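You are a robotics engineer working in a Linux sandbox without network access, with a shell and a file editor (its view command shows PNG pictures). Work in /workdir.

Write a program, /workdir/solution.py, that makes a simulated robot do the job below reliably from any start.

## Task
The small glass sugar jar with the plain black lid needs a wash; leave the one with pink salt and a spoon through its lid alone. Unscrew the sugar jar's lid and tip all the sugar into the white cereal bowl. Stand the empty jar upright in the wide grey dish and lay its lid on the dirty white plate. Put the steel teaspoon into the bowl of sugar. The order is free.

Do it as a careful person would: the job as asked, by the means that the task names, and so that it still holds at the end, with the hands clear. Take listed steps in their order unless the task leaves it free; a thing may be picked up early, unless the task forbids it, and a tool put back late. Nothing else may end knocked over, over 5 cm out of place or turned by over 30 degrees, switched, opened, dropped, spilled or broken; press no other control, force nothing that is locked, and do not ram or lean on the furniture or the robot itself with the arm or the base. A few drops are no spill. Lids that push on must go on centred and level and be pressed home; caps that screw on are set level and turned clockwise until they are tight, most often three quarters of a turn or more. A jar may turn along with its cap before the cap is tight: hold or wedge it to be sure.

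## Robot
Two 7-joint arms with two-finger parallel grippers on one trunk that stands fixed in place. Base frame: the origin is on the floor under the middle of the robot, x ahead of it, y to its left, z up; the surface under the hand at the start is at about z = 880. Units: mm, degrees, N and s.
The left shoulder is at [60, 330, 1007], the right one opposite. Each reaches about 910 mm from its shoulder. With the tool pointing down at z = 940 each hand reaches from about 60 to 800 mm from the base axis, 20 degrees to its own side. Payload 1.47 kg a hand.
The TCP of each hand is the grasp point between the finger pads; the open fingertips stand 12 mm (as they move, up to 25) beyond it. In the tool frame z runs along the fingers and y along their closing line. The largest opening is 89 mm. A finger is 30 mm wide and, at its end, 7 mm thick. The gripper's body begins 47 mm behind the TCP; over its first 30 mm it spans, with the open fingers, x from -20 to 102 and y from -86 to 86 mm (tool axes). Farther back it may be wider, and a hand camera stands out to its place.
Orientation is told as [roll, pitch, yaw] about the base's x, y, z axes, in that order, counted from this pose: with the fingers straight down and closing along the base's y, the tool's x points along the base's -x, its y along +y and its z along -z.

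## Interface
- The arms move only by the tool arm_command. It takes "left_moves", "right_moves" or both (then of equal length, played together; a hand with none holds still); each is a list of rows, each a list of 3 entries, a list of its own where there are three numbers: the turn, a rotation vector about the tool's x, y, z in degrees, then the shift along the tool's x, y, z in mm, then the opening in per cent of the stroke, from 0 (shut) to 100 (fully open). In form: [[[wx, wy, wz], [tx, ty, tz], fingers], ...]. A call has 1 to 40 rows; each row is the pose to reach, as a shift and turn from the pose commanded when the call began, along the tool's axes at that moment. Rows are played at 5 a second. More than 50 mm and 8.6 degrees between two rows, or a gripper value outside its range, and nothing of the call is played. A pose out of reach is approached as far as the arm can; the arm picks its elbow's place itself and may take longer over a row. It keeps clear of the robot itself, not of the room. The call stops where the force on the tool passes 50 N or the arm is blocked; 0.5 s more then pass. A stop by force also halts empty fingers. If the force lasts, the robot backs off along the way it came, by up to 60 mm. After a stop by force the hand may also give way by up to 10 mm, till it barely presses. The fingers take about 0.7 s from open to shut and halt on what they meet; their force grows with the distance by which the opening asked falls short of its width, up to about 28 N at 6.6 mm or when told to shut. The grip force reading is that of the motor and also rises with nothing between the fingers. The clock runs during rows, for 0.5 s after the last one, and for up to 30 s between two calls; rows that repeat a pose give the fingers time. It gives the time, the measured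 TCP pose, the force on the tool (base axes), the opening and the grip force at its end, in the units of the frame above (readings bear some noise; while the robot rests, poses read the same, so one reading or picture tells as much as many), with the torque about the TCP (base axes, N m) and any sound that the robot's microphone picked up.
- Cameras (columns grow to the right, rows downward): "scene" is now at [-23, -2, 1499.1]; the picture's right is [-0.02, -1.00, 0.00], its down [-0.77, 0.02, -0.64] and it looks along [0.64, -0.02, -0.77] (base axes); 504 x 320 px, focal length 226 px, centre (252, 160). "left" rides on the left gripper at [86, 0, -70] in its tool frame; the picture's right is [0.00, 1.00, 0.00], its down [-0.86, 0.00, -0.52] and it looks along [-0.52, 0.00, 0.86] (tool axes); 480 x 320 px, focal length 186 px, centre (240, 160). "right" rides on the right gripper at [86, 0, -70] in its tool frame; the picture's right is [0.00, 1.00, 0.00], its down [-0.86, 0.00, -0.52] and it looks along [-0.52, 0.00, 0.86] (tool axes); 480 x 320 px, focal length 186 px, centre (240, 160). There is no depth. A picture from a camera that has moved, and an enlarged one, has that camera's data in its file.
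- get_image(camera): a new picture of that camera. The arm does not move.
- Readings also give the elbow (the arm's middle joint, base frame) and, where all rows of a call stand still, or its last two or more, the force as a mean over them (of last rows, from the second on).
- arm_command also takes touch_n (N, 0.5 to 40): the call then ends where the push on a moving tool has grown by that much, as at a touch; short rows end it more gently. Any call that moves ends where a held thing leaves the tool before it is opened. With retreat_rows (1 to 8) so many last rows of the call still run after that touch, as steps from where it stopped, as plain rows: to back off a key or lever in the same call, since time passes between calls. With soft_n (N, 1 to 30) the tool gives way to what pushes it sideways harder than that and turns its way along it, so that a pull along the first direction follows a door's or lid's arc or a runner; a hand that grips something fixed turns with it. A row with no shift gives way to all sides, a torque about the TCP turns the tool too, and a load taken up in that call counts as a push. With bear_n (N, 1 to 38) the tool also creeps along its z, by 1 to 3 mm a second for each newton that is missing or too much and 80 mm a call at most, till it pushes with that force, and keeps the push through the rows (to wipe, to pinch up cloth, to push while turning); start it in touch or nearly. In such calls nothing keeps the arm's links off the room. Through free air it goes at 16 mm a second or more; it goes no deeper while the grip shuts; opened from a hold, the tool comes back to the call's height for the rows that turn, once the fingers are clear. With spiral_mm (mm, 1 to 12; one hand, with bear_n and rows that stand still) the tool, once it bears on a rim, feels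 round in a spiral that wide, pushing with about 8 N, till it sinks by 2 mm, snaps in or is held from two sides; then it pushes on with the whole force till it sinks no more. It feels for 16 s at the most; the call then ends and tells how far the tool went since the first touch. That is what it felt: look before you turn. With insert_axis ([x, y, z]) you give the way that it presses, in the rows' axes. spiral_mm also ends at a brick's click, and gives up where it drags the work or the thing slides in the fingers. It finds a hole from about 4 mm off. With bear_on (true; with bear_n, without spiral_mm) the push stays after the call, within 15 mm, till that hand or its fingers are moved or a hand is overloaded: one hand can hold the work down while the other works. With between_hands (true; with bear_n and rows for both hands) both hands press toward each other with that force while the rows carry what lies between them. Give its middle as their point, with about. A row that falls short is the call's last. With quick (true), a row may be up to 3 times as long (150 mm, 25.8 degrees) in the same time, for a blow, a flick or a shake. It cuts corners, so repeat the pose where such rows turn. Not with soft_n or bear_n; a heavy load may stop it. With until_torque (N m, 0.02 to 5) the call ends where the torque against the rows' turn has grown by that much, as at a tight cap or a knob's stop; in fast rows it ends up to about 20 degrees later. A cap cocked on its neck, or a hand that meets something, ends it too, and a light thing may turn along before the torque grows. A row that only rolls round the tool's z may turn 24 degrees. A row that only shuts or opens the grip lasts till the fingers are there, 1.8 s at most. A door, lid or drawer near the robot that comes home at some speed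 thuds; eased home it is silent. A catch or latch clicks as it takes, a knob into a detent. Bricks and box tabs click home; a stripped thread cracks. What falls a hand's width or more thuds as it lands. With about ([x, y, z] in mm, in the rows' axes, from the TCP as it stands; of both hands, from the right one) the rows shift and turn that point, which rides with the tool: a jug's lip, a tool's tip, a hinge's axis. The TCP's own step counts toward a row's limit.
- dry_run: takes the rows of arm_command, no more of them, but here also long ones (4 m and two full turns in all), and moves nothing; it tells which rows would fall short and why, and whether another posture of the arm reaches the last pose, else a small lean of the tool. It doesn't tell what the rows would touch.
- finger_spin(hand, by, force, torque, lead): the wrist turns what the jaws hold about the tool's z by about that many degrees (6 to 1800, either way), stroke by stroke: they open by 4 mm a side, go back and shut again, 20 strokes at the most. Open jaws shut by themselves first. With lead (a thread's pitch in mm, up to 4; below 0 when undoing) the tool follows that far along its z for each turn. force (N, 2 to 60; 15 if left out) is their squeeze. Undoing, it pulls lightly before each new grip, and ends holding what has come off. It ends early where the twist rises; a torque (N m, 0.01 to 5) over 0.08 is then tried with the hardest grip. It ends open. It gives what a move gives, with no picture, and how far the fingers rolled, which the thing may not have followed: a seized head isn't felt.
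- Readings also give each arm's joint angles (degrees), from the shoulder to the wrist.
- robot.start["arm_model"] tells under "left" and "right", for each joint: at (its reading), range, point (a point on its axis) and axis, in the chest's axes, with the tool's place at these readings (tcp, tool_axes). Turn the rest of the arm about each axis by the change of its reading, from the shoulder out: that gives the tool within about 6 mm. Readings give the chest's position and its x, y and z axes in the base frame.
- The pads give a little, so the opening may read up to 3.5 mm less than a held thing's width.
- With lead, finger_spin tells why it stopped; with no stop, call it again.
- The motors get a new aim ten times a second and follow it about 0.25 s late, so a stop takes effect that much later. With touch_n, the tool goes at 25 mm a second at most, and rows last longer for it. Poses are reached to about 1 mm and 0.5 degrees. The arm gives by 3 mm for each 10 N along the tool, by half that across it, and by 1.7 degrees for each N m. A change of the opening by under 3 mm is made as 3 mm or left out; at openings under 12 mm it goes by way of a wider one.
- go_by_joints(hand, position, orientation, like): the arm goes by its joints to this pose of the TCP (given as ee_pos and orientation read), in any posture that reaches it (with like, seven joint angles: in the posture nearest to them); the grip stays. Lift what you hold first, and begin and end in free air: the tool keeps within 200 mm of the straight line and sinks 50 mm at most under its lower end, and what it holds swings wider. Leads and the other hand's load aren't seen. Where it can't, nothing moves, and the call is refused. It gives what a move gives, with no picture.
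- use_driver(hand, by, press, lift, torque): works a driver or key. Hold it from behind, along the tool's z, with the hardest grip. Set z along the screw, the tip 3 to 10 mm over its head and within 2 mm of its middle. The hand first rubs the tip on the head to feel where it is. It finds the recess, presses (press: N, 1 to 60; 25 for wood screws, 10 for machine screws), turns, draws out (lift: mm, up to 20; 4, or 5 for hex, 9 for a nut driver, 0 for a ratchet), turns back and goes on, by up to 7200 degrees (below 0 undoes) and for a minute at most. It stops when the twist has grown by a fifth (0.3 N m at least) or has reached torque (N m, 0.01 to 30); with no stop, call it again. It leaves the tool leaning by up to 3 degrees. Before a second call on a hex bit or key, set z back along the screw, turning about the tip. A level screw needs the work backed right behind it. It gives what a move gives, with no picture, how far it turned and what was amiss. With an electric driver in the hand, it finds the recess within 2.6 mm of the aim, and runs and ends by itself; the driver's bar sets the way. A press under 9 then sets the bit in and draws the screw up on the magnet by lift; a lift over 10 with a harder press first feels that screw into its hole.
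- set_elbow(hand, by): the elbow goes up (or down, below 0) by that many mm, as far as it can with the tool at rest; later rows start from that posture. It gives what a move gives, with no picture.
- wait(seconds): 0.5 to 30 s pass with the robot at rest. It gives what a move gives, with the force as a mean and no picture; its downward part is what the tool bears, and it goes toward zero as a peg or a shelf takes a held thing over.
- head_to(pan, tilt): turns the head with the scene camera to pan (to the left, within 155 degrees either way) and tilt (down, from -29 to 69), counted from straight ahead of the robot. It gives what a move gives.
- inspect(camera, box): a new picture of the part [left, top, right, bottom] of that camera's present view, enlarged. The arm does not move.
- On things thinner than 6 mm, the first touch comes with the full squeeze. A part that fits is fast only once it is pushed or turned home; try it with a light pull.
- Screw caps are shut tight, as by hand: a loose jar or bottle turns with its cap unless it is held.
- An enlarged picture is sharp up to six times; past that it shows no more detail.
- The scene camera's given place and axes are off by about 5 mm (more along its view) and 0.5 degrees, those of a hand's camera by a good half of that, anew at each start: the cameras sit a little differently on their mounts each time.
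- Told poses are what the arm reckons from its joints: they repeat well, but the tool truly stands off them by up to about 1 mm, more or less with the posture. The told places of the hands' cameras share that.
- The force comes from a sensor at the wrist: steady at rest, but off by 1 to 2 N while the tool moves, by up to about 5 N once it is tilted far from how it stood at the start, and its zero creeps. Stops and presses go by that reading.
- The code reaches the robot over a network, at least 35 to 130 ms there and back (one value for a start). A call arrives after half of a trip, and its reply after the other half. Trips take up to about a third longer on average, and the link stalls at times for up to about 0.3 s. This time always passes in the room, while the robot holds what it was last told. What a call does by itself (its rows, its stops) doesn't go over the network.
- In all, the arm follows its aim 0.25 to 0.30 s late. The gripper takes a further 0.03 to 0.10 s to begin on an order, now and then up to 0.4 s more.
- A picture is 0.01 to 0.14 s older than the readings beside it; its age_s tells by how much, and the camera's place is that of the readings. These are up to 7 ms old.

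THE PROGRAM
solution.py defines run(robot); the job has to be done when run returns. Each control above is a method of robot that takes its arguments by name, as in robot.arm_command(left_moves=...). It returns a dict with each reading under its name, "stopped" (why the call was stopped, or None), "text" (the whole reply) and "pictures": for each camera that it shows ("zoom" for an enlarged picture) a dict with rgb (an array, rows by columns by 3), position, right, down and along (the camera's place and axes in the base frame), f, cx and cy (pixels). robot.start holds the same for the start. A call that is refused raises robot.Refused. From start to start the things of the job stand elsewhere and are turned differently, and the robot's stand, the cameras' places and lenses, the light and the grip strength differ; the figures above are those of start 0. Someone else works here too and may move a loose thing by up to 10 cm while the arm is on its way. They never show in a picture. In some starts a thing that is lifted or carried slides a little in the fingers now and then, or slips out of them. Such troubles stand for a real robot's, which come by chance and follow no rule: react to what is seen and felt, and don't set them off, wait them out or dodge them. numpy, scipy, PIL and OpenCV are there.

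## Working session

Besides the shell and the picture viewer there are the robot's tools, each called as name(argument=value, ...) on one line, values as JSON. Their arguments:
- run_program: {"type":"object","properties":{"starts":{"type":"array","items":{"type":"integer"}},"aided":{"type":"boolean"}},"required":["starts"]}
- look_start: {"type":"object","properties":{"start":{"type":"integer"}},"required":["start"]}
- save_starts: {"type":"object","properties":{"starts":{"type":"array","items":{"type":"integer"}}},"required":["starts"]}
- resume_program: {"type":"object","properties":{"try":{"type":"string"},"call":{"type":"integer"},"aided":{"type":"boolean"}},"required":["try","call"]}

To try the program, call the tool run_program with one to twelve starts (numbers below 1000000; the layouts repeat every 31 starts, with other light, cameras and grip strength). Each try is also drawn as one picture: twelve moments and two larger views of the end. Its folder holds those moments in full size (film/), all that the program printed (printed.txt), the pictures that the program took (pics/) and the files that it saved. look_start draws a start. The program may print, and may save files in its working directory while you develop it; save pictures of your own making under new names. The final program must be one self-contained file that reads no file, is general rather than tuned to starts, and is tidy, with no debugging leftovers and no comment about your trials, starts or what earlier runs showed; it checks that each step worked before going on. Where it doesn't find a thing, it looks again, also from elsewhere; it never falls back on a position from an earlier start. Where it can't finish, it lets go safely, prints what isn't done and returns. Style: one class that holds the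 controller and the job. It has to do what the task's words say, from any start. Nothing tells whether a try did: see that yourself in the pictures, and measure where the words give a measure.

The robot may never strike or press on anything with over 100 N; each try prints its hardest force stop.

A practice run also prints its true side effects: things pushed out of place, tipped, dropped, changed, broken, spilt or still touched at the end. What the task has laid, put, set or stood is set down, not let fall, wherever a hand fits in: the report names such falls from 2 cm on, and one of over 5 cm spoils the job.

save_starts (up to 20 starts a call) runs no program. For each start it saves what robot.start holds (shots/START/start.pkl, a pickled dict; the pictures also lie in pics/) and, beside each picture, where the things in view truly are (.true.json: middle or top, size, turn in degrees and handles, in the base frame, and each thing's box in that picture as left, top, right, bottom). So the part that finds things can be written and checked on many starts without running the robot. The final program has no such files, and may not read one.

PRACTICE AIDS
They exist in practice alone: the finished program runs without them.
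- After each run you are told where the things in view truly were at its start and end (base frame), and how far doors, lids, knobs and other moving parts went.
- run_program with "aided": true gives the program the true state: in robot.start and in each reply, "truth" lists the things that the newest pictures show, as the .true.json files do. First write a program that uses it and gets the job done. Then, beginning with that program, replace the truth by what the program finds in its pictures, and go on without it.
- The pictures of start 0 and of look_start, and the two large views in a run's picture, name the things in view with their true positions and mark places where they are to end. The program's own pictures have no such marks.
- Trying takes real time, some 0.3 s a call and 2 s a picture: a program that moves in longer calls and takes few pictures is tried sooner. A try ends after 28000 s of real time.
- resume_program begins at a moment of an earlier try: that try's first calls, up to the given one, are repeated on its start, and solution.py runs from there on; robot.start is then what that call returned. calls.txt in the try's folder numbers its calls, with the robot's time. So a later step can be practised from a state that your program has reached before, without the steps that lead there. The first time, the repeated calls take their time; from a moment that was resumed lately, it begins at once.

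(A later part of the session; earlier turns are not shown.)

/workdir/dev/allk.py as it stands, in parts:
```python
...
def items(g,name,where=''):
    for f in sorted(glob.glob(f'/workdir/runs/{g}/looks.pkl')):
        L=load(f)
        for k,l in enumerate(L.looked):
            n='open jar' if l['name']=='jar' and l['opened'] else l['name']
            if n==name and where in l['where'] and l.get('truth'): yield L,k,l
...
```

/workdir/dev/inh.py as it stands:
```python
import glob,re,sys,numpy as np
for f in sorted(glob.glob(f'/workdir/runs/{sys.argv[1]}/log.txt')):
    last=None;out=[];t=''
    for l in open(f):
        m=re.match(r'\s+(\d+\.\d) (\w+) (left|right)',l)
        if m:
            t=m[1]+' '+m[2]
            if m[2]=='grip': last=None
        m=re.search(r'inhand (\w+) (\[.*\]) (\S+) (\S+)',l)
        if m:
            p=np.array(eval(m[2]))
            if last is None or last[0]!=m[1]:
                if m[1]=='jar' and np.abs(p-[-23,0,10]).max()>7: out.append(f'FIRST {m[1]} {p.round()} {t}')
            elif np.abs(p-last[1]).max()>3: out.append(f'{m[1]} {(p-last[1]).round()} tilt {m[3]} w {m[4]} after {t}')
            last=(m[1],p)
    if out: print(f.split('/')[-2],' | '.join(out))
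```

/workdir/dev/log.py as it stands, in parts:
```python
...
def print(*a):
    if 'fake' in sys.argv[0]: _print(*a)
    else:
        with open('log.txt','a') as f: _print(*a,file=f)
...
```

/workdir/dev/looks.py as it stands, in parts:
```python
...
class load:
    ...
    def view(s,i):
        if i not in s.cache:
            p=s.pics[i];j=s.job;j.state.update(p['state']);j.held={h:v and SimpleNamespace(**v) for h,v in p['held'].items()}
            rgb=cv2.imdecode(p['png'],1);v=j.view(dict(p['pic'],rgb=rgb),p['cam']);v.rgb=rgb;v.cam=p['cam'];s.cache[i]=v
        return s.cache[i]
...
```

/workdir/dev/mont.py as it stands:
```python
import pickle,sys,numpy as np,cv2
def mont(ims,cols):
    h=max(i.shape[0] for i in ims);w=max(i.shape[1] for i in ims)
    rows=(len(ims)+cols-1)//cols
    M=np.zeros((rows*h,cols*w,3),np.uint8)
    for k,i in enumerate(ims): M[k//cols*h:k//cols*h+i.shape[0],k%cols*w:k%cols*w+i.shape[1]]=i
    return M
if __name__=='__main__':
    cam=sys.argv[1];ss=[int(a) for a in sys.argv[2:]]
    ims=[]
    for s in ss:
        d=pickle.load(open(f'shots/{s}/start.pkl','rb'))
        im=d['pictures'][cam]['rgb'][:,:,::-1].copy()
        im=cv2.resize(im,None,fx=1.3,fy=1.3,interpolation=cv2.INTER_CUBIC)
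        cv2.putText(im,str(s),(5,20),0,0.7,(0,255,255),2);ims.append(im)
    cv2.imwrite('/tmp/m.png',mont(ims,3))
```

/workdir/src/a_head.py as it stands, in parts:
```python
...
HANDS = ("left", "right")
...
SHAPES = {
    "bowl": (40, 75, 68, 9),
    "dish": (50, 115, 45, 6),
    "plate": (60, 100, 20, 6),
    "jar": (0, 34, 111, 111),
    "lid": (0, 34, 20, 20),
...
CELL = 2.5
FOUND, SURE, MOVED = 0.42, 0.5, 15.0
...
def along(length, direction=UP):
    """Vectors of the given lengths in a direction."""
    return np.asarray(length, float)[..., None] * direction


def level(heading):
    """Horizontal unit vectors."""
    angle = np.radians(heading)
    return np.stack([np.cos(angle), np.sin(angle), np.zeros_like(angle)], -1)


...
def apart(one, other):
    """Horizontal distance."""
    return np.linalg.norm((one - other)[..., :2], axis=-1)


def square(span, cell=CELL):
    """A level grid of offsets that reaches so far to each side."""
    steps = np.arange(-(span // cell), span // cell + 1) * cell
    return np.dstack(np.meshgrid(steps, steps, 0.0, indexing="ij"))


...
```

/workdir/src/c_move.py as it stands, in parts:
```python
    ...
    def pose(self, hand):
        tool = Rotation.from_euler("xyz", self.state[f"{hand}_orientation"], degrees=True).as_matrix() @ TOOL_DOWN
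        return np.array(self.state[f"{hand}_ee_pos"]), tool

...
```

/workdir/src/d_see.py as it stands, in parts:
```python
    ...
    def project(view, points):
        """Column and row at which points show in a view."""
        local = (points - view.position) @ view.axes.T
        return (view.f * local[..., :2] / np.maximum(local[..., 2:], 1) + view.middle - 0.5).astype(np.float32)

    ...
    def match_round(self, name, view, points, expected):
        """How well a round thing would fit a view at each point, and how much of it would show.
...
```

View /tmp/m.png

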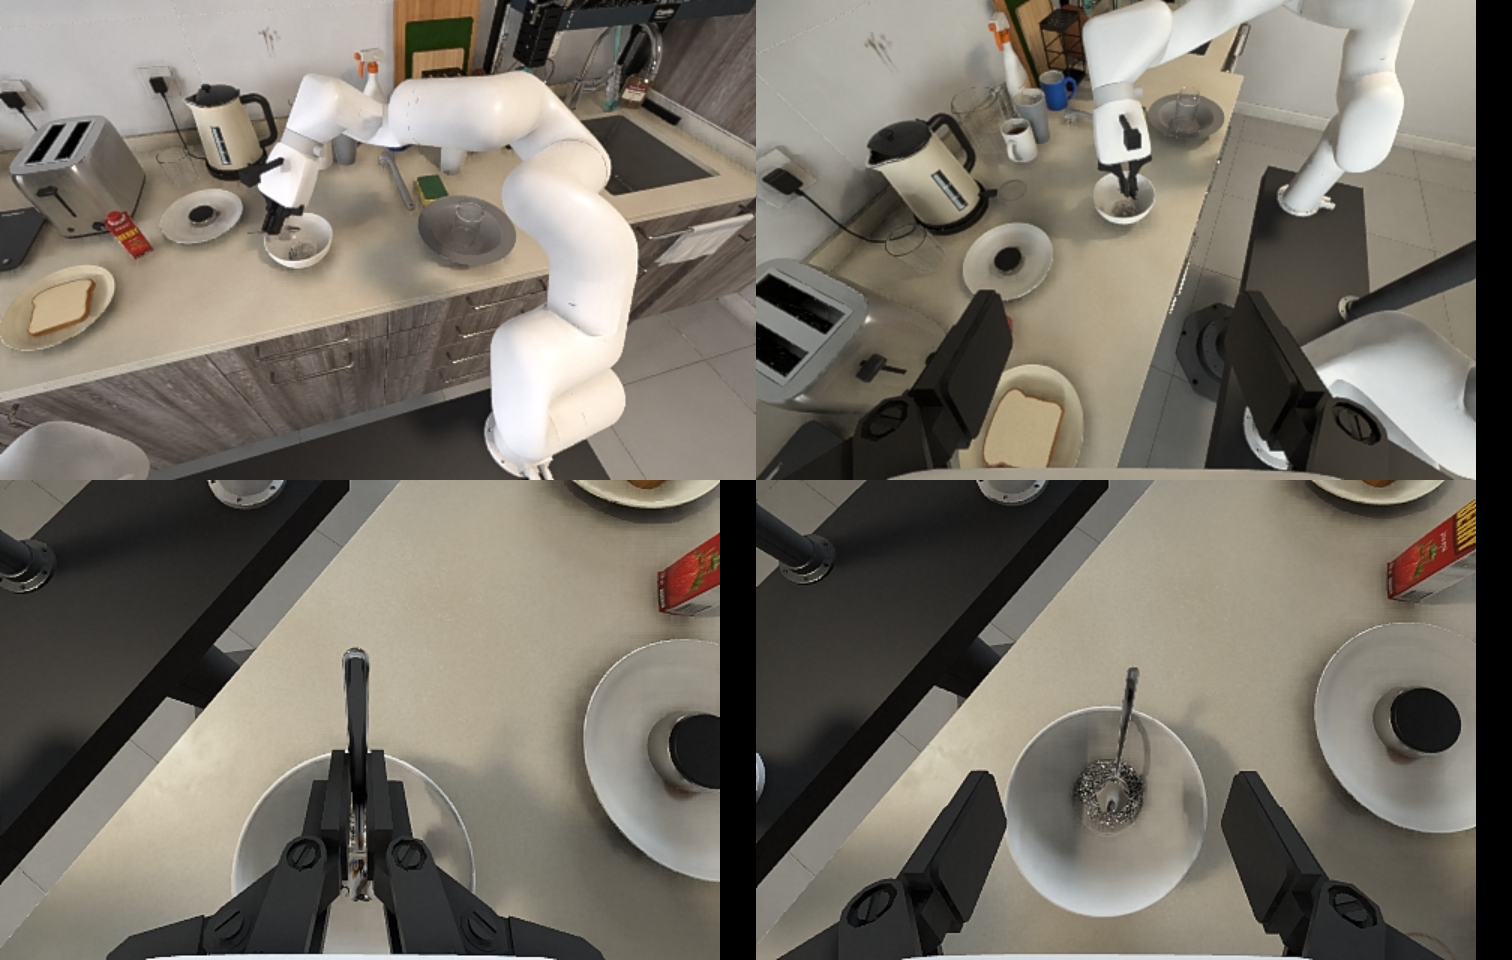

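```bash
cd /workdir/dev && python looks.py 3 017_start43:22 017_start43:33
```

```text
(no output)
```

View /tmp/m.png

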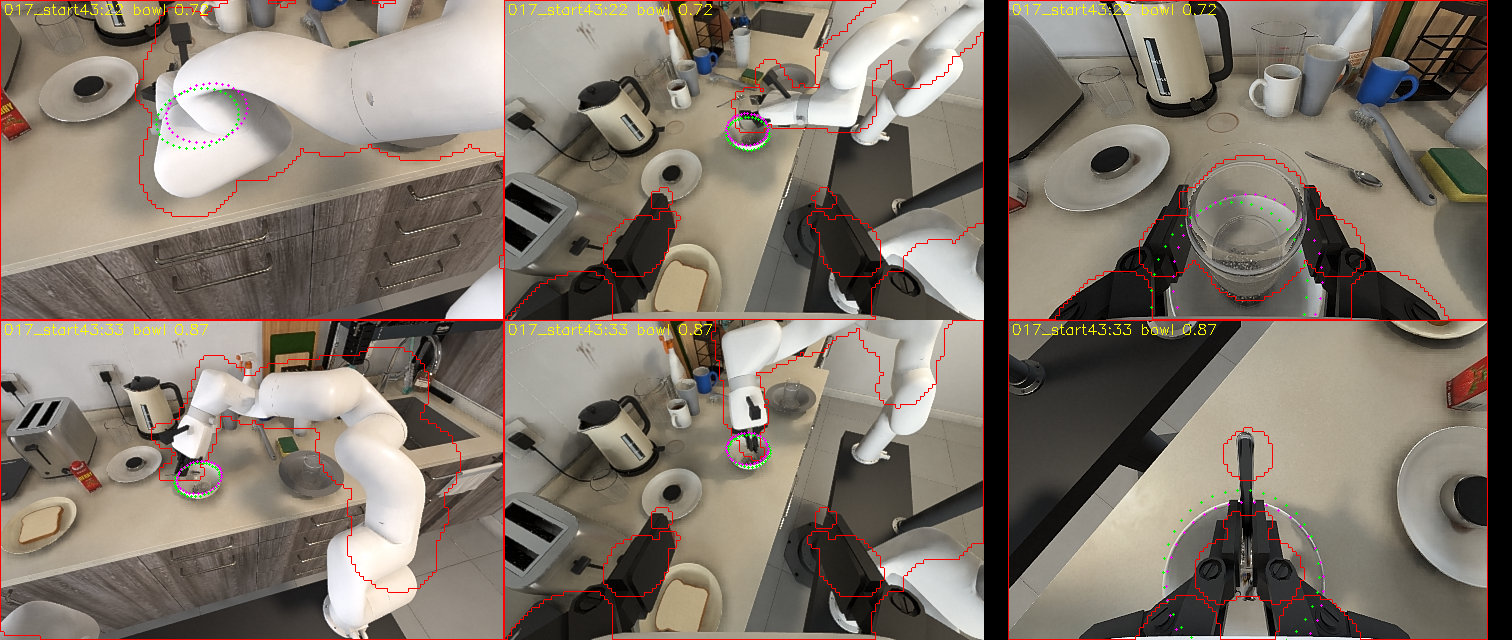

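```bash
cd /workdir/dev && cat > fus_cache.py <<'E'
import sys,glob,pickle
from looks import *
out=[]
for f in sorted(glob.glob(f'/workdir/runs/{sys.argv[1]}/looks.pkl')):
    L=load(f)
    for k,l in enumerate(L.looked):
        if l['name'] in('handle','spoon') or not l.get('truth') or l['span']>200: continue
        j=L.job;V=[L.view(i) for i in l['ids']];name=l['name']
        kind='open jar' if name=='jar' and l['opened'] else name
        pts=l['centre']+square(l['span']+25+SHAPES[name][1])
        exp=apart(pts,l['at'].get(name,l['centre']))<MOVED*(name in l['at'])
        R=[j.match_round(kind,v,pts,exp) for v in V]
        out.append(dict(run=L.name,k=k,kind=kind,where=l['where'],centre=l['centre'],span=l['span'],n=SHAPES[name][1],exp=exp,truth=np.array(l['truth']['centre']),fits=[(a[0].astype(np.float16),b.astype(np.float16),2+np.linalg.norm(v.position-l['centre'])/100,v.cam) for (a,b),v in zip(R,V)],held=[h for h,x in L.pics[l['ids'][0]]['held'].items() if x and x['name']]))
pickle.dump(out,open('/tmp/fus_%s.pkl'%sys.argv[2],'wb'));print(len(out))
E
(python fus_cache.py '016_*' a & python fus_cache.py '017_*' b; wait)
```

```text
(no output)
```

```bash
cd /workdir/dev && ls -la /tmp/fus_*; python fus_cache.py '017_start43' c; echo rc $?
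```

```text
-rw-r--r-- 1 agent agent 109164083 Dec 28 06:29 /tmp/fus_a.pkl
-rw-r--r-- 1 agent agent 110286817 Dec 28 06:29 /tmp/fus_b.pkl
rc 0
```

```bash
cd /workdir/dev && rm -f log.txt && cat > fus.py <<'E'
import sys,pickle,builtins
from looks import *
print=builtins.print
D=pickle.load(open('/tmp/fus_a.pkl','rb'))+pickle.load(open('/tmp/fus_b.pkl','rb'))
def fuse(d,mode):
    pts=d['centre']+square(d['span']+25+d['n'])
    total=shown=0
    F=[(f.astype(np.float32),s.astype(np.float32),db) for f,s,db,c in d['fits']]
    for f,s,db in F:
        sl=2*int(db/CELL)+1;total=total+ndimage.maximum_filter(f,sl,mode='constant');shown=shown+s
    score=total/(shown+.5)*(np.abs(pts-d['centre']).max(2)<=d['span'])*(1+.6*d['exp'])
    best=pts[np.unravel_index(score.argmax(),score.shape)]
    for it in range(mode.get('it',1)):
        R=[];W=[]
        for f,s,db in F:
            win=mode.get('win') or 1.5*db+3
            g=f*(apart(pts,best)<win)+1e-6*(apart(pts,best)<2)
            pk=np.maximum(0,g-.85*g.max());pk/=pk.sum()
            R.append(np.r_[np.tensordot(pk,pts,2),db]);W.append(g.max()**mode.get('p',3)/db**mode.get('q',2))
        r=np.average(R,0,W);best=r[:3]
    return score.max(),best,r[3]
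if __name__=='__main__':
  for mode in [{},{'it':2},{'win':18},{'win':22},{'win':18,'q':3},{'win':18,'q':4},{'win':18,'p':2,'q':3},{'win':20,'p':4,'q':4}]:
    E={}
    for d in D:
        s,p,db=fuse(d,mode)
        if s>FOUND: E.setdefault((d['kind'],db<7),[]).append(apart(p,d['truth']))
    print(mode,' '.join(f"{k[0]}{'N' if k[1] else 'F'}:{len(v)} {np.mean(v):.1f}/{np.max(v):.0f}" for k,v in sorted(E.items())))
E
python fus.py
```

```text
{} bowlF:99 5.4/24 bowlN:32 3.7/10 dishF:81 6.0/23 jarF:7 2.8/5 jarN:163 2.9/7 lidF:52 4.5/8 lidN:12 2.9/8 open jarF:50 4.3/10 open jarN:112 3.5/9 plateF:57 4.4/9 plateN:24 4.3/8
{'it': 2} bowlF:99 5.7/33 bowlN:32 3.7/11 dishF:81 6.2/34 jarF:7 2.8/5 jarN:163 2.9/7 lidF:52 4.5/8 lidN:12 2.8/8 open jarF:50 4.3/11 open jarN:112 3.4/9 plateF:57 4.4/9 plateN:24 4.3/8
{'win': 18} bowlF:99 5.4/20 bowlN:32 3.6/11 dishF:81 5.8/23 jarF:7 2.8/5 jarN:163 2.9/7 lidF:52 4.4/8 lidN:12 2.8/8 open jarF:50 4.2/10 open jarN:112 3.4/9 plateF:57 4.4/9 plateN:24 4.3/9
{'win': 22} bowlF:99 5.5/25 bowlN:32 3.6/11 dishF:81 6.0/23 jarF:7 2.8/5 jarN:163 2.9/7 lidF:52 4.5/8 lidN:12 2.8/8 open jarF:50 4.3/10 open jarN:112 3.4/9 plateF:57 4.4/9 plateN:24 4.3/9
{'win': 18, 'q': 3} bowlF:87 5.4/20 bowlN:44 4.0/12 dishF:81 5.6/23 jarF:6 2.8/5 jarN:164 2.9/7 lidF:52 4.3/8 lidN:12 2.8/8 open jarF:50 3.9/11 open jarN:112 3.4/9 plateF:57 4.2/9 plateN:24 4.2/9
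{'win': 18, 'q': 4} bowlF:82 5.4/20 bowlN:49 4.2/12 dishF:81 5.3/24 jarF:6 2.6/4 jarN:164 2.9/7 lidF:52 4.1/9 lidN:12 2.8/8 open jarF:50 3.8/11 open jarN:112 3.4/9 plateF:57 4.1/9 plateN:24 4.2/10
{'win': 18, 'p': 2, 'q': 3} bowlF:82 5.3/19 bowlN:49 4.0/12 dishF:81 5.4/24 jarF:6 2.7/5 jarN:164 2.9/7 lidF:52 4.2/8 lidN:12 2.8/8 open jarF:50 3.8/10 open jarN:112 3.4/9 plateF:57 4.1/8 plateN:24 4.3/9
{'win': 20, 'p': 4, 'q': 4} bowlF:85 5.6/20 bowlN:46 4.0/12 dishF:81 5.7/24 jarF:6 2.8/4 jarN:164 2.9/7 lidF:52 4.2/9 lidN:12 2.8/8 open jarF:50 3.9/12 open jarN:112 3.4/9 plateF:57 4.3/9 plateN:24 4.2/10
```

```bash
cd /workdir/dev && cat > fus2.py <<'E'
from fus import *
mode={'win':18,'q':3}
for d in D:
    s,p,db=fuse(d,mode);e=apart(p,d['truth'])
    if s>FOUND and e>10: print(d['run'],d['k'],d['kind'],d['where'],'err %.0f score %.2f doubt %.1f'%(e,s,db),'prior err %.0f'%apart(d['centre'],d['truth']),[(c,'%.2f'%f[apart(d['centre']+square(d['span']+25+d['n']),p)<18].max(),'%.2f'%sh[len(sh)//2,len(sh)//2]) for f,sh,_,c in d['fits']])
print()
for d in D:
    if 'dip' in d['where']:
        h=min(d['fits'],key=lambda x:x[2]);s,p,db=fuse(dict(d,fits=[h]),mode);print(d['run'],'near only err %.1f score %.2f'%(apart(p,d['truth']),s),'all %.1f'%apart(fuse(d,mode)[1],d['truth']),'prior %.1f'%apart(d['centre'],d['truth']))
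E
python fus2.py
```

```text
016_start0 14 bowl pour/approach err 16 score 0.80 doubt 8.8 prior err 5 [('scene', '0.18', '0.17'), ('left', '0.51', '0.68'), ('right', '0.04', '0.07')]
016_start11 14 bowl pour/approach err 14 score 0.64 doubt 8.3 prior err 2 [('scene', '0.03', '0.00'), ('left', '0.41', '0.59'), ('right', '0.05', '0.09')]
016_start11 16 dish stand_jar/approach err 17 score 0.93 doubt 13.1 prior err 5 [('scene', '0.41', '0.59'), ('left', '0.70', '0.78'), ('right', '0.02', '0.00')]
016_start11 30 open jar survey err 11 score 0.59 doubt 11.8 prior err 0 [('scene', '0.65', '1.00'), ('left', '0.16', '1.00'), ('right', '0.06', '0.30')]
016_start14 16 dish stand_jar/approach err 17 score 0.58 doubt 11.9 prior err 5 [('scene', '0.21', '0.18'), ('left', '0.31', '0.66'), ('right', '0.02', '0.00')]
016_start14 27 dish survey err 12 score 0.96 doubt 11.0 prior err 1 [('scene', '0.56', '0.63'), ('left', '0.70', '1.00'), ('right', '0.30', '0.48')]
016_start14 37 dish survey err 14 score 0.94 doubt 11.1 prior err 11 [('scene', '0.56', '0.66'), ('left', '0.70', '1.00'), ('right', '0.28', '0.48')]
016_start15 14 bowl pour/approach err 19 score 0.60 doubt 10.6 prior err 1 [('scene', '0.29', '0.30'), ('left', '0.20', '0.30'), ('right', '0.04', '0.08')]
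016_start20 41 dish stand_jar/approach err 11 score 0.80 doubt 11.2 prior err 4 [('scene', '0.44', '0.78'), ('left', '0.60', '0.85'), ('right', '0.05', '0.00')]
016_start27 26 bowl dip_spoon/approach err 12 score 0.85 doubt 4.0 prior err 4 [('scene', '0.29', '0.31'), ('left', '0.54', '0.66'), ('right', '0.48', '0.85')]
016_start8 18 bowl pour/approach err 11 score 0.77 doubt 8.7 prior err 1 [('scene', '0.01', '0.00'), ('left', '0.53', '0.58'), ('right', '0.03', '0.09')]
016_start9 18 bowl pour/approach err 12 score 0.75 doubt 9.4 prior err 2 [('scene', '0.02', '0.01'), ('left', '0.40', '0.46'), ('right', '0.04', '0.09')]
017_start35 15 bowl pour/approach err 10 score 0.80 doubt 9.9 prior err 3 [('scene', '0.58', '0.69'), ('left', '0.40', '0.75'), ('right', '0.06', '0.10')]
017_start36 15 bowl pour/approach err 18 score 0.87 doubt 9.8 prior err 2 [('scene', '0.30', '0.35'), ('left', '0.57', '0.68'), ('right', '0.03', '0.08')]
017_start36 17 dish stand_jar/approach err 11 score 0.83 doubt 11.9 prior err 3 [('scene', '0.35', '0.44'), ('left', '0.51', '0.77'), ('right', '0.02', '0.00')]
017_start43 20 bowl pour/approach err 19 score 0.68 doubt 9.2 prior err 3 [('scene', '0.01', '0.00'), ('left', '0.47', '0.65'), ('right', '0.06', '0.09')]
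017_start43 22 bowl survey err 20 score 0.72 doubt 9.2 prior err 3 [('scene', '0.01', '0.00'), ('left', '0.50', '0.65'), ('right', '0.06', '0.11')]
017_start43 28 dish stand_jar/approach err 14 score 0.61 doubt 11.7 prior err 3 [('scene', '0.04', '0.00'), ('left', '0.39', '0.64'), ('right', '0.02', '0.00')]
017_start43 33 bowl dip_spoon/approach err 11 score 0.87 doubt 7.8 prior err 20 [('scene', '0.56', '0.69'), ('left', '0.55', '0.77'), ('right', '0.28', '0.57')]
017_start44 15 bowl pour/approach err 19 score 0.61 doubt 10.1 prior err 4 [('scene', '0.09', '0.17'), ('left', '0.27', '0.28'), ('right', '0.04', '0.08')]
017_start44 17 dish stand_jar/approach err 13 score 0.84 doubt 12.9 prior err 7 [('scene', '0.32', '0.47'), ('left', '0.60', '0.78'), ('right', '0.05', '0.00')]
017_start48 31 dish stand_jar/approach err 13 score 0.89 doubt 12.1 prior err 9 [('scene', '0.67', '0.82'), ('left', '0.51', '0.86'), ('right', '0.03', '0.01')]
017_start49 15 bowl pour/approach err 15 score 0.79 doubt 9.1 prior err 5 [('scene', '0.01', '0.00'), ('left', '0.48', '0.52'), ('right', '0.05', '0.08')]
017_start49 17 dish stand_jar/approach err 23 score 0.85 doubt 12.0 prior err 8 [('scene', '0.45', '0.49'), ('left', '0.51', '0.78'), ('right', '0.01', '0.00')]
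017_start50 15 bowl pour/approach err 12 score 0.82 doubt 10.2 prior err 3 [('scene', '0.34', '0.34'), ('left', '0.45', '0.70'), ('right', '0.06', '0.10')]
017_start50 17 dish stand_jar/approach err 12 score 0.81 doubt 13.8 prior err 7 [('scene', '0.38', '0.53'), ('left', '0.64', '1.00'), ('right', '0.01', '0.01')]

016_start0 near only err 3.7 score 0.70 all 1.9 prior 5.3
016_start10 near only err 2.5 score 0.52 all 3.1 prior 4.3
016_start11 near only err 4.1 score 0.41 all 5.4 prior 1.0
016_start14 near only err 3.6 score 0.50 all 3.1 prior 2.1
016_start15 near only err 3.9 score 0.52 all 2.2 prior 2.5
016_start20 near only err 6.2 score 0.63 all 5.9 prior 6.0
016_start27 near only err 12.2 score 0.68 all 11.8 prior 4.4
016_start27 near only err 10.6 score 0.36 all 7.9 prior 11.1
016_start3 near only err 0.7 score 0.65 all 0.5 prior 0.7
016_start6 near only err 9.1 score 0.40 all 4.2 prior 3.1
016_start7 near only err 2.4 score 0.66 all 2.4 prior 1.7
016_start8 near only err 8.8 score 0.35 all 7.8 prior 0.4
016_start9 near only err 2.1 score 0.53 all 0.1 prior 2.5
017_start32 near only err 4.1 score 0.50 all 2.1 prior 0.8
017_start33 near only err 2.6 score 0.58 all 1.9 prior 3.2
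017_start35 near only err 2.3 score 0.69 all 1.5 prior 2.7
017_start36 near only err 5.0 score 0.63 all 3.2 prior 3.0
017_start43 near only err 7.0 score 0.41 all 11.2 prior 20.3
017_start44 near only err 3.7 score 0.64 all 4.3 prior 4.2
017_start47 near only err 3.2 score 0.74 all 3.8 prior 5.2
017_start48 near only err 6.5 score 0.38 all 7.8 prior 6.4
017_start49 near only err 7.1 score 0.48 all 3.0 prior 5.0
017_start50 near only err 3.0 score 0.73 all 2.8 prior 5.2
017_start51 near only err 9.7 score 0.51 all 5.7 prior 3.9
017_start55 near only err 5.0 score 0.45 all 2.5 prior 7.2
```

```bash
cd /workdir && grep -H "MOVED" runs/*/log.txt | python -c "
import sys,re,numpy as np
for l in sys.stdin:
    m=re.search(r'runs/(\S+)/log.txt:!! MOVED (\w+) (\[.*?\]) (\[.*?\]) (\S+) t (\S+) (.*)',l)
    if m:
        a,b=np.array(eval(m[3])),np.array(eval(m[4]));print(m[1],m[2],'d %.0f dz %.0f'%(np.linalg.norm((a-b)[:2]),b[2]-a[2]),'t',m[6],m[7][:150])
"
```

```text
016_start7 spoon d 88 dz 0 t 218.0 hand dist before [751, 76] after [751, 41] ['run', 'fetch_spoon', 'close_in', 'g', 'move']
017_start48 bowl d 78 dz 0 t 229.4 hand dist before [501, 315] after [501, 138] ['pour', 'g', 'approach', 'g', 'move']
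```

```bash
cd /workdir && grep -H "MOVED\|moved" runs/*/printed.txt | cut -c1-260 | head -20; grep -l "Trouble" runs/01[2-7]*/{log,printed}.txt 2>/dev/null | while read f; do echo $f $(grep -h "Trouble" $f | tr '\n' ' '); done
```

```text
runs/005_start7/printed.txt:Refused: row 1 steps farther than a row can; nothing moved
runs/007_start27/printed.txt:refused it found no way there; nothing moved
runs/007_start27/printed.txt:refused it found no way there; nothing moved
runs/013_start9/printed.txt:!! MOVED spoon [745.0, -77.0, 887.0] [703.0, -44.0, 887.0] t 171.5 hand dist before [926, 111] after [926, 35] ['run', 'next_step', 'fetch_spoon', 'g', 'move']
runs/017_start35/log.txt Trouble: the spoon slipped out of the right hand.
runs/017_start43/log.txt Trouble: the right arm found no way.
runs/017_start48/log.txt Trouble: the jar slipped out of the right hand.
runs/017_start55/log.txt Trouble: the right arm found no way. Trouble: the right arm found no way.
```

```bash
cd /workdir && python dev/inh.py '01[67]_*'; grep -n "" runs/017_start48/log.txt | sed -n 150,235p | grep -v "route\|true " | cut -c1-190
```

```text
016_start0 jar [-3.  0.  0.] tilt 6 w 64.4 after 164.9 pour
016_start14 jar [-4.  1.  1.] tilt 4 w 64.0 after 170.9 approach | spoon [-1. 42. 67.] tilt 0 w 0.0 after 219.8 fetch_spoon
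016_start27 lid [-1. -0.  4.] tilt 3 w 65.7 after 98.5 unscrew
016_start7 jar [ 5. -0. -1.] tilt 161 w 64.4 after 147.3 pour | jar [-6. -0.  1.] tilt 6 w 63.9 after 163.8 pour
016_start9 jar [-5.  0. -0.] tilt 4 w 63.9 after 183.7 shake
017_start33 FIRST jar [-20.  -0.  18.] 164.2 grip
017_start43 FIRST jar [-21.  -0.  17.] 168.3 grip
017_start48 jar [-55.  61.  20.] tilt 0 w 0.0 after 142.5 lift_jar | FIRST jar [-41.  -0.  24.] 220.7 grip | jar [-2. -1. -5.] tilt 9 w 64.4 after 222.4 lift_jar
150:    210.6 release right [329.5, -491.4, 1340.0] F [0.5, -0.8, 0.2] T [0.05, 0.07, 0.13] w 88.4 0.2 
151:      plan plan_side right cost 1.6 [93.1, 62.8] [-33, -2, 26, 142, 72, 83, -141] 0.3s
153:    213.5 approach right [419.1, -210.3, 1067.5] F [0.2, -0.2, 0.2] T [-0.04, 0.01, 0.03] w 88.8 0.0 
154:      find 24 jar hold_jar/approach [415.4, -148.4, 880.0]  score 0.63 shown 3.00 off 4.7 0.1s
156:      use jar/r:2 [93.1, 62.8] [-33, -2, 26, 142, 72, 83, -141]
157:    215.1 close_in right [418.2, -190.3, 1030.5] F [0.6, -0.1, 0.3] T [-0.07, 0.02, 0.07] w 88.8 0.1 
158:      find 25 jar hold_jar/close_in [414.3, -147.5, 880.0]  score 0.59 shown 1.00 off 1.4 0.0s
160:    216.7 close_in right [417.3, -171.3, 993.8] F [0.7, -0.3, 0.4] T [-0.06, 0.03, 0.09] w 88.8 0.1 
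161:      find 26 jar hold_jar/close_in [413.1, -146.8, 880.0]  score 0.57 shown 1.00 off 2.8 0.0s
163:    218.0 close_in right [416.0, -152.1, 957.1] F [0.3, -0.3, 0.2] T [-0.03, 0.01, 0.04] w 88.8 0.1 
164:      find 27 jar hold_jar/close_in [414.2, -146.6, 880.0]  score 0.46 shown 1.00 off 2.2 0.0s
165:!! poor jar err [2.2, -3.6] 0 score 0.46 shown 1.00 27 hold_jar/close_in
166:    219.0 hold_jar right [416.1, -152.4, 957.3] F [0.2, -0.1, 0.3] T [-0.06, 0.0, 0.03] w 88.8 0.0 
167:    220.7 grip right [416.1, -152.3, 957.5] F [0.5, -0.3, -0.1] T [0.01, 0.02, 0.04] w 65.1 27.7 
168:        inhand jar [-40.7, -0.1, 23.8] 0 64.4
169:    222.4 lift_jar right [415.8, -152.0, 979.1] F [0.4, -0.3, -1.5] T [-0.05, 0.02, 0.05] w 64.4 27.6 
170:      plan plan_pour right cost 4.5 [85.3, 0.2, -0.0, -6.5, 13.4, 23.1, 19.1] [-24, -5, 72, 128, 113, 38, -76] 1.6s
172:        inhand jar [-40.6, -0.3, 23.9] 0 64.4
173:!! MOVED bowl [417.0, 156.0, 914.0] [428.0, 233.0, 914.0] 0 t 229.4 hand dist before [501, 315] after [501, 138] ['pour', 'g', 'approach', 'g', 'move']
174:        inhand jar [-42.1, -1.4, 19.1] 9 64.4
175:    229.4 approach right [422.9, 152.8, 1052.0] F [0.4, -0.5, -1.4] T [-0.03, 0.03, 0.07] w 64.4 27.0 
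176:      find 28 bowl pour/approach [430.8, 232.6, 880.0]  score 0.58 shown 1.36 off 76.5 0.1s
178:      plan plan_pour right cost 5.0 [102.5, 0.4, -1.8, -1.7, 17.0, 2.2, 95.7] [-6, 25, 62, 110, 77, 34, -67] 1.4s
180:        inhand jar [-41.8, -1.3, 18.7] 10 64.4
181:        inhand jar [-42.3, -0.8, 19.0] 9 64.4
182:        inhand jar [-42.1, -0.6, 19.5] 9 64.4
183:    235.6 approach right [431.7, 228.7, 1054.1] F [0.5, 0.0, -1.2] T [-0.09, 0.01, 0.06] w 64.4 27.3 
184:      find 29 bowl pour/approach [429.9, 233.9, 880.0]  score 0.88 shown 1.36 off 1.6 0.1s
186:      use bowl/r:5 [102.5, 0.4, -1.8, -1.7, 17.0, 2.2, 95.7] [-6, 25, 62, 110, 77, 34, -67]
187:        inhand jar [-42.9, -0.2, 22.5] 86 64.4
188:    240.4 pour right [375.4, 233.8, 1039.0] F [0.2, -0.2, -1.1] T [-0.11, -0.1, 0.01] w 64.4 27.6 
189:      find 30 bowl pour [429.2, 231.1, 880.0]  score 0.91 shown 1.28 off 2.3 0.1s
191:        inhand jar [-42.0, 0.6, 22.7] 168 64.4
192:    248.1 pour right [427.0, 244.0, 1076.5] F [0.5, 0.0, -1.3] T [-0.09, -0.01, 0.06] w 64.4 27.1 
193:        inhand jar [-42.8, 0.5, 22.3] 168 64.4
194:    250.3 shake right [425.9, 244.5, 1076.7] F [0.3, 0.1, -1.1] T [-0.12, -0.02, 0.03] w 64.4 27.0 
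195:        inhand jar [-42.5, 0.1, 22.1] 5 64.4
196:    257.0 pour right [431.8, 229.2, 1052.2] F [-0.1, -0.1, -0.9] T [-0.11, -0.03, -0.02] w 64.4 27.4 
197:      plan plan_side right cost 1.1 [42.8, 61.6, 0.0, -5.6] [-73, 13, 13, 123, 66, 84, -136] 1.8s
198:      plan plan_side right cost 1.2 [47.5, 60.8, 0.0, 18.4] [-76, 16, 16, 118, 62, 86, -135] 1.8s
199:        inhand jar [-42.7, -0.0, 22.5] 5 64.4
200:    268.2 approach right [456.2, -581.1, 1052.5] F [0.5, -0.9, -1.2] T [0.03, 0.07, 0.15] w 64.4 27.0 
201:      find 31 dish stand_jar/approach [462.6, -577.6, 880.0]  score 0.89 shown 1.69 off 3.4 0.1s
203:      use dish/r:1 [47.5, 60.8, 0.0, 18.4] [-76, 16, 16, 118, 62, 86, -135]
204:      grains 0.02
205:        inhand jar [-42.9, 0.1, 22.3] 4 64.4
206:    270.2 set_down right [456.2, -581.0, 987.6] F [-0.9, -0.9, 6.7] T [0.21, 0.04, 0.18] w 64.4 27.0 
207:        inhand jar [-42.7, 0.0, 22.1] 4 64.4
208:    271.3 set_down right [456.3, -581.0, 987.4] F [0.9, -1.5, 0.6] T [0.06, -0.02, 0.15] w 64.4 26.9 touch
209:    272.3 release right [456.5, -580.9, 987.4] F [0.7, -1.0, 0.5] T [0.02, 0.1, 0.19] w 88.8 0.0 
210:    274.1 stand_jar right [416.1, -625.0, 1073.4] F [0.4, -1.0, -0.3] T [0.09, 0.02, 0.15] w 88.8 0.2 
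211:      find 32 jar stand_jar [457.5, -579.7, 886.0]  score 0.65 shown 1.00 off 2.4 0.0s
214:      find 33 bowl survey [434.4, 232.5, 880.0]  score 1.20 shown 3.00 off 3.6 0.1s
216:      find 34 dish survey [459.5, -578.9, 880.0]  score 1.08 shown 2.64 off 1.0 0.1s
218:      find 35 plate survey [712.0, 249.5, 880.0]  score 1.14 shown 2.88 off 0.4 0.1s
220:      find 36 jar survey [462.2, -577.8, 886.0]  score 0.80 shown 2.82 off 5.1 0.1s
222:      find 37 lid survey [712.6, 247.3, 886.0]  score 1.26 shown 3.00 off 0.9 0.0s
224:      find 38 spoon survey [723.4, -140.5, 880.0] 11.4 score 0.78 shown 3.00 off 197.8 8.7s
226:      plan plan_pinch left cost 15.6 [27.7, -6.6] [49, 62, -20, 43, -1, 55, 56] 0.3s
227:      plan plan_pinch left cost 14.1 [-27.1, 7.0] [43, 61, -7, 42, -13, 56, -120] 0.3s
228:      plan plan_pinch right cost 3.1 [2.6, -0.1] [19, 44, -5, 65, 4, 69, 3] 0.3s
229:      plan plan_pinch right cost 5.0 [-6.9, 0.5] [-19, 54, 61, 71, -50, 73, -152] 0.3s
230:      plan plan_dip left cost 0.3 [44.0, 38.4, 0.0, 24.2] [50, -23, -34, 136, -1, 63, 65] 1.0s
231:      plan plan_dip left cost 0.8 [23.8, 38.1, 0.9, -11.6] [18, -17, -7, 134, 10, 69, -145] 1.0s
232:      plan plan_dip right cost 0.9 [-46.2, 38.4, 45.1, 4.5] [48, 42, -2, 65, 38, 75, 82] 1.1s
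233:      plan plan_dip right cost 2.1 [-48.7, 37.6, 33.4, 2.1] [15, 59, 66, 65, -24, 71, -66] 1.0s
235:    299.4 approach right [708.8, -142.7, 996.5] F [0.4, -0.8, 0.4] T [0.12, 0.06, 0.0] w 88.8 0.1 
```

```bash
cd /workdir/dev && cat > sag.py <<'E'
import sys,builtins
from looks import *
print=builtins.print
def sag(j,view,hand,held,kind):
    tcp,tool=j.pose(hand);foot=tcp+tool@held.foot
    drops=np.arange(-8.,33,4);out=[]
    for d in drops:
        pts=foot-along(d)+square(70)
        f=j.match_round(kind,view,pts,False)[0][0]
        out.append((f*(apart(pts,foot)<9)).max())
    return drops,np.array(out)
for f in sorted(glob.glob(f'/workdir/runs/{sys.argv[1]}/looks.pkl')):
    L=load(f);j=L.job;res=[]
    op=False
    for i,p in enumerate(L.pics):
        h=p['cam']
        if h in HANDS and p['held'][h] and p['held'][h]['name']=='jar':
            j.state.update(p['state']);held=SimpleNamespace(**p['held'][h])
            if (j.pose(h)[1]@held.axis)[2]<.98: continue
            opened=[l for l in L.looked if l['ids'][-1]<=i+2][-1]['opened']
            j.held={x:None for x in HANDS}
            v=j.view(dict(p['pic'],rgb=cv2.imdecode(p['png'],1)),h)
            d,s=sag(j,v,h,held,'open jar' if opened else 'jar')
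            res.append('%d%s:%d(%.2f|%.2f)'%(i,'' if opened else 'c',d[s.argmax()],s.max(),s[d<10].max() if d[s.argmax()]>10 else s[d>10].max()))
    print(L.name,' '.join(res),flush=True)
E
(python sag.py '016_*' > /tmp/a.txt & python sag.py '017_*' >/tmp/b.txt; wait; cat /tmp/a.txt /tmp/b.txt)
```

```text
017_start32 29:0(0.42|0.29) 35:-4(0.58|0.42) 36:0(0.59|0.42)
017_start33 36:-4(0.47|0.33) 42:0(0.54|0.46) 43:0(0.55|0.47)
017_start35 29:0(0.46|0.36) 35:20(0.55|0.54) 36:20(0.55|0.54)
017_start36 29:-4(0.49|0.42) 35:-4(0.59|0.50) 36:-4(0.58|0.50)
017_start43 36:-4(0.52|0.34) 43:-4(0.48|0.33) 47:0(0.42|0.39) 48:0(0.41|0.40)
017_start44 29:-4(0.54|0.44) 35:0(0.58|0.47) 36:0(0.58|0.48)
017_start47 29:-4(0.47|0.39) 35:0(0.58|0.57) 36:0(0.58|0.57)
017_start48 43:-8(0.31|0.27) 46:32(0.36|0.32) 52:-8(0.46|0.40) 53:-8(0.45|0.39)
017_start49 29:-8(0.54|0.36) 35:-4(0.57|0.50) 36:0(0.55|0.49)
017_start50 29:-4(0.45|0.31) 35:0(0.51|0.45) 36:0(0.51|0.45)
017_start51 36:0(0.46|0.40) 42:28(0.56|0.45) 43:28(0.56|0.45)
017_start55 44:-4(0.52|0.40) 50:-4(0.56|0.55) 51:-4(0.56|0.55)Traceback (most recent call last):
  File "/workdir/dev/sag.py", line 23, in <module>
    d,s=sag(j,v,h,held,'open jar' if opened else 'jar')
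        ~~~^^^^^^^^^^^^^^^^^^^^^^^^^^^^^^^^^^^^^^^^^^^^
  File "/workdir/dev/sag.py", line 5, in sag
    tcp,tool=j.pose(hand);foot=tcp+tool@held.foot
                                        ^^^^^^^^^
AttributeError: 'types.SimpleNamespace' object has no attribute 'foot'
```

```bash
cd /workdir/dev && python - <<'E'
from looks import *
ims=[]
for r,i in [('017_start48',43),('017_start48',46),('017_start48',52),('017_start49',29),('017_start51',36),('017_start51',42)]:
    L=load(r);v=L.view(i);im=v.rgb[:,:,::-1].copy();j=L.job;h=L.pics[i]['cam'];tcp,tool=j.pose(h);foot=tcp+tool@j.held[h].foot
    im=cv2.resize(im,None,fx=2,fy=2,interpolation=cv2.INTER_CUBIC)
    for rad,ht,c in((33,84,(0,255,0)),(33,6,(0,0,255)),(29,105,(255,0,0))):
        for u in j.project(v,foot+along(ht)+rad*level(np.arange(0,360,15.))): cv2.circle(im,tuple(int(2*x+1) for x in u),1,c,-1)
    ims.append(im[140:640,230:730])
cv2.imwrite('/tmp/m.png',mont(ims,3))
E
```

```text
(no output)
```

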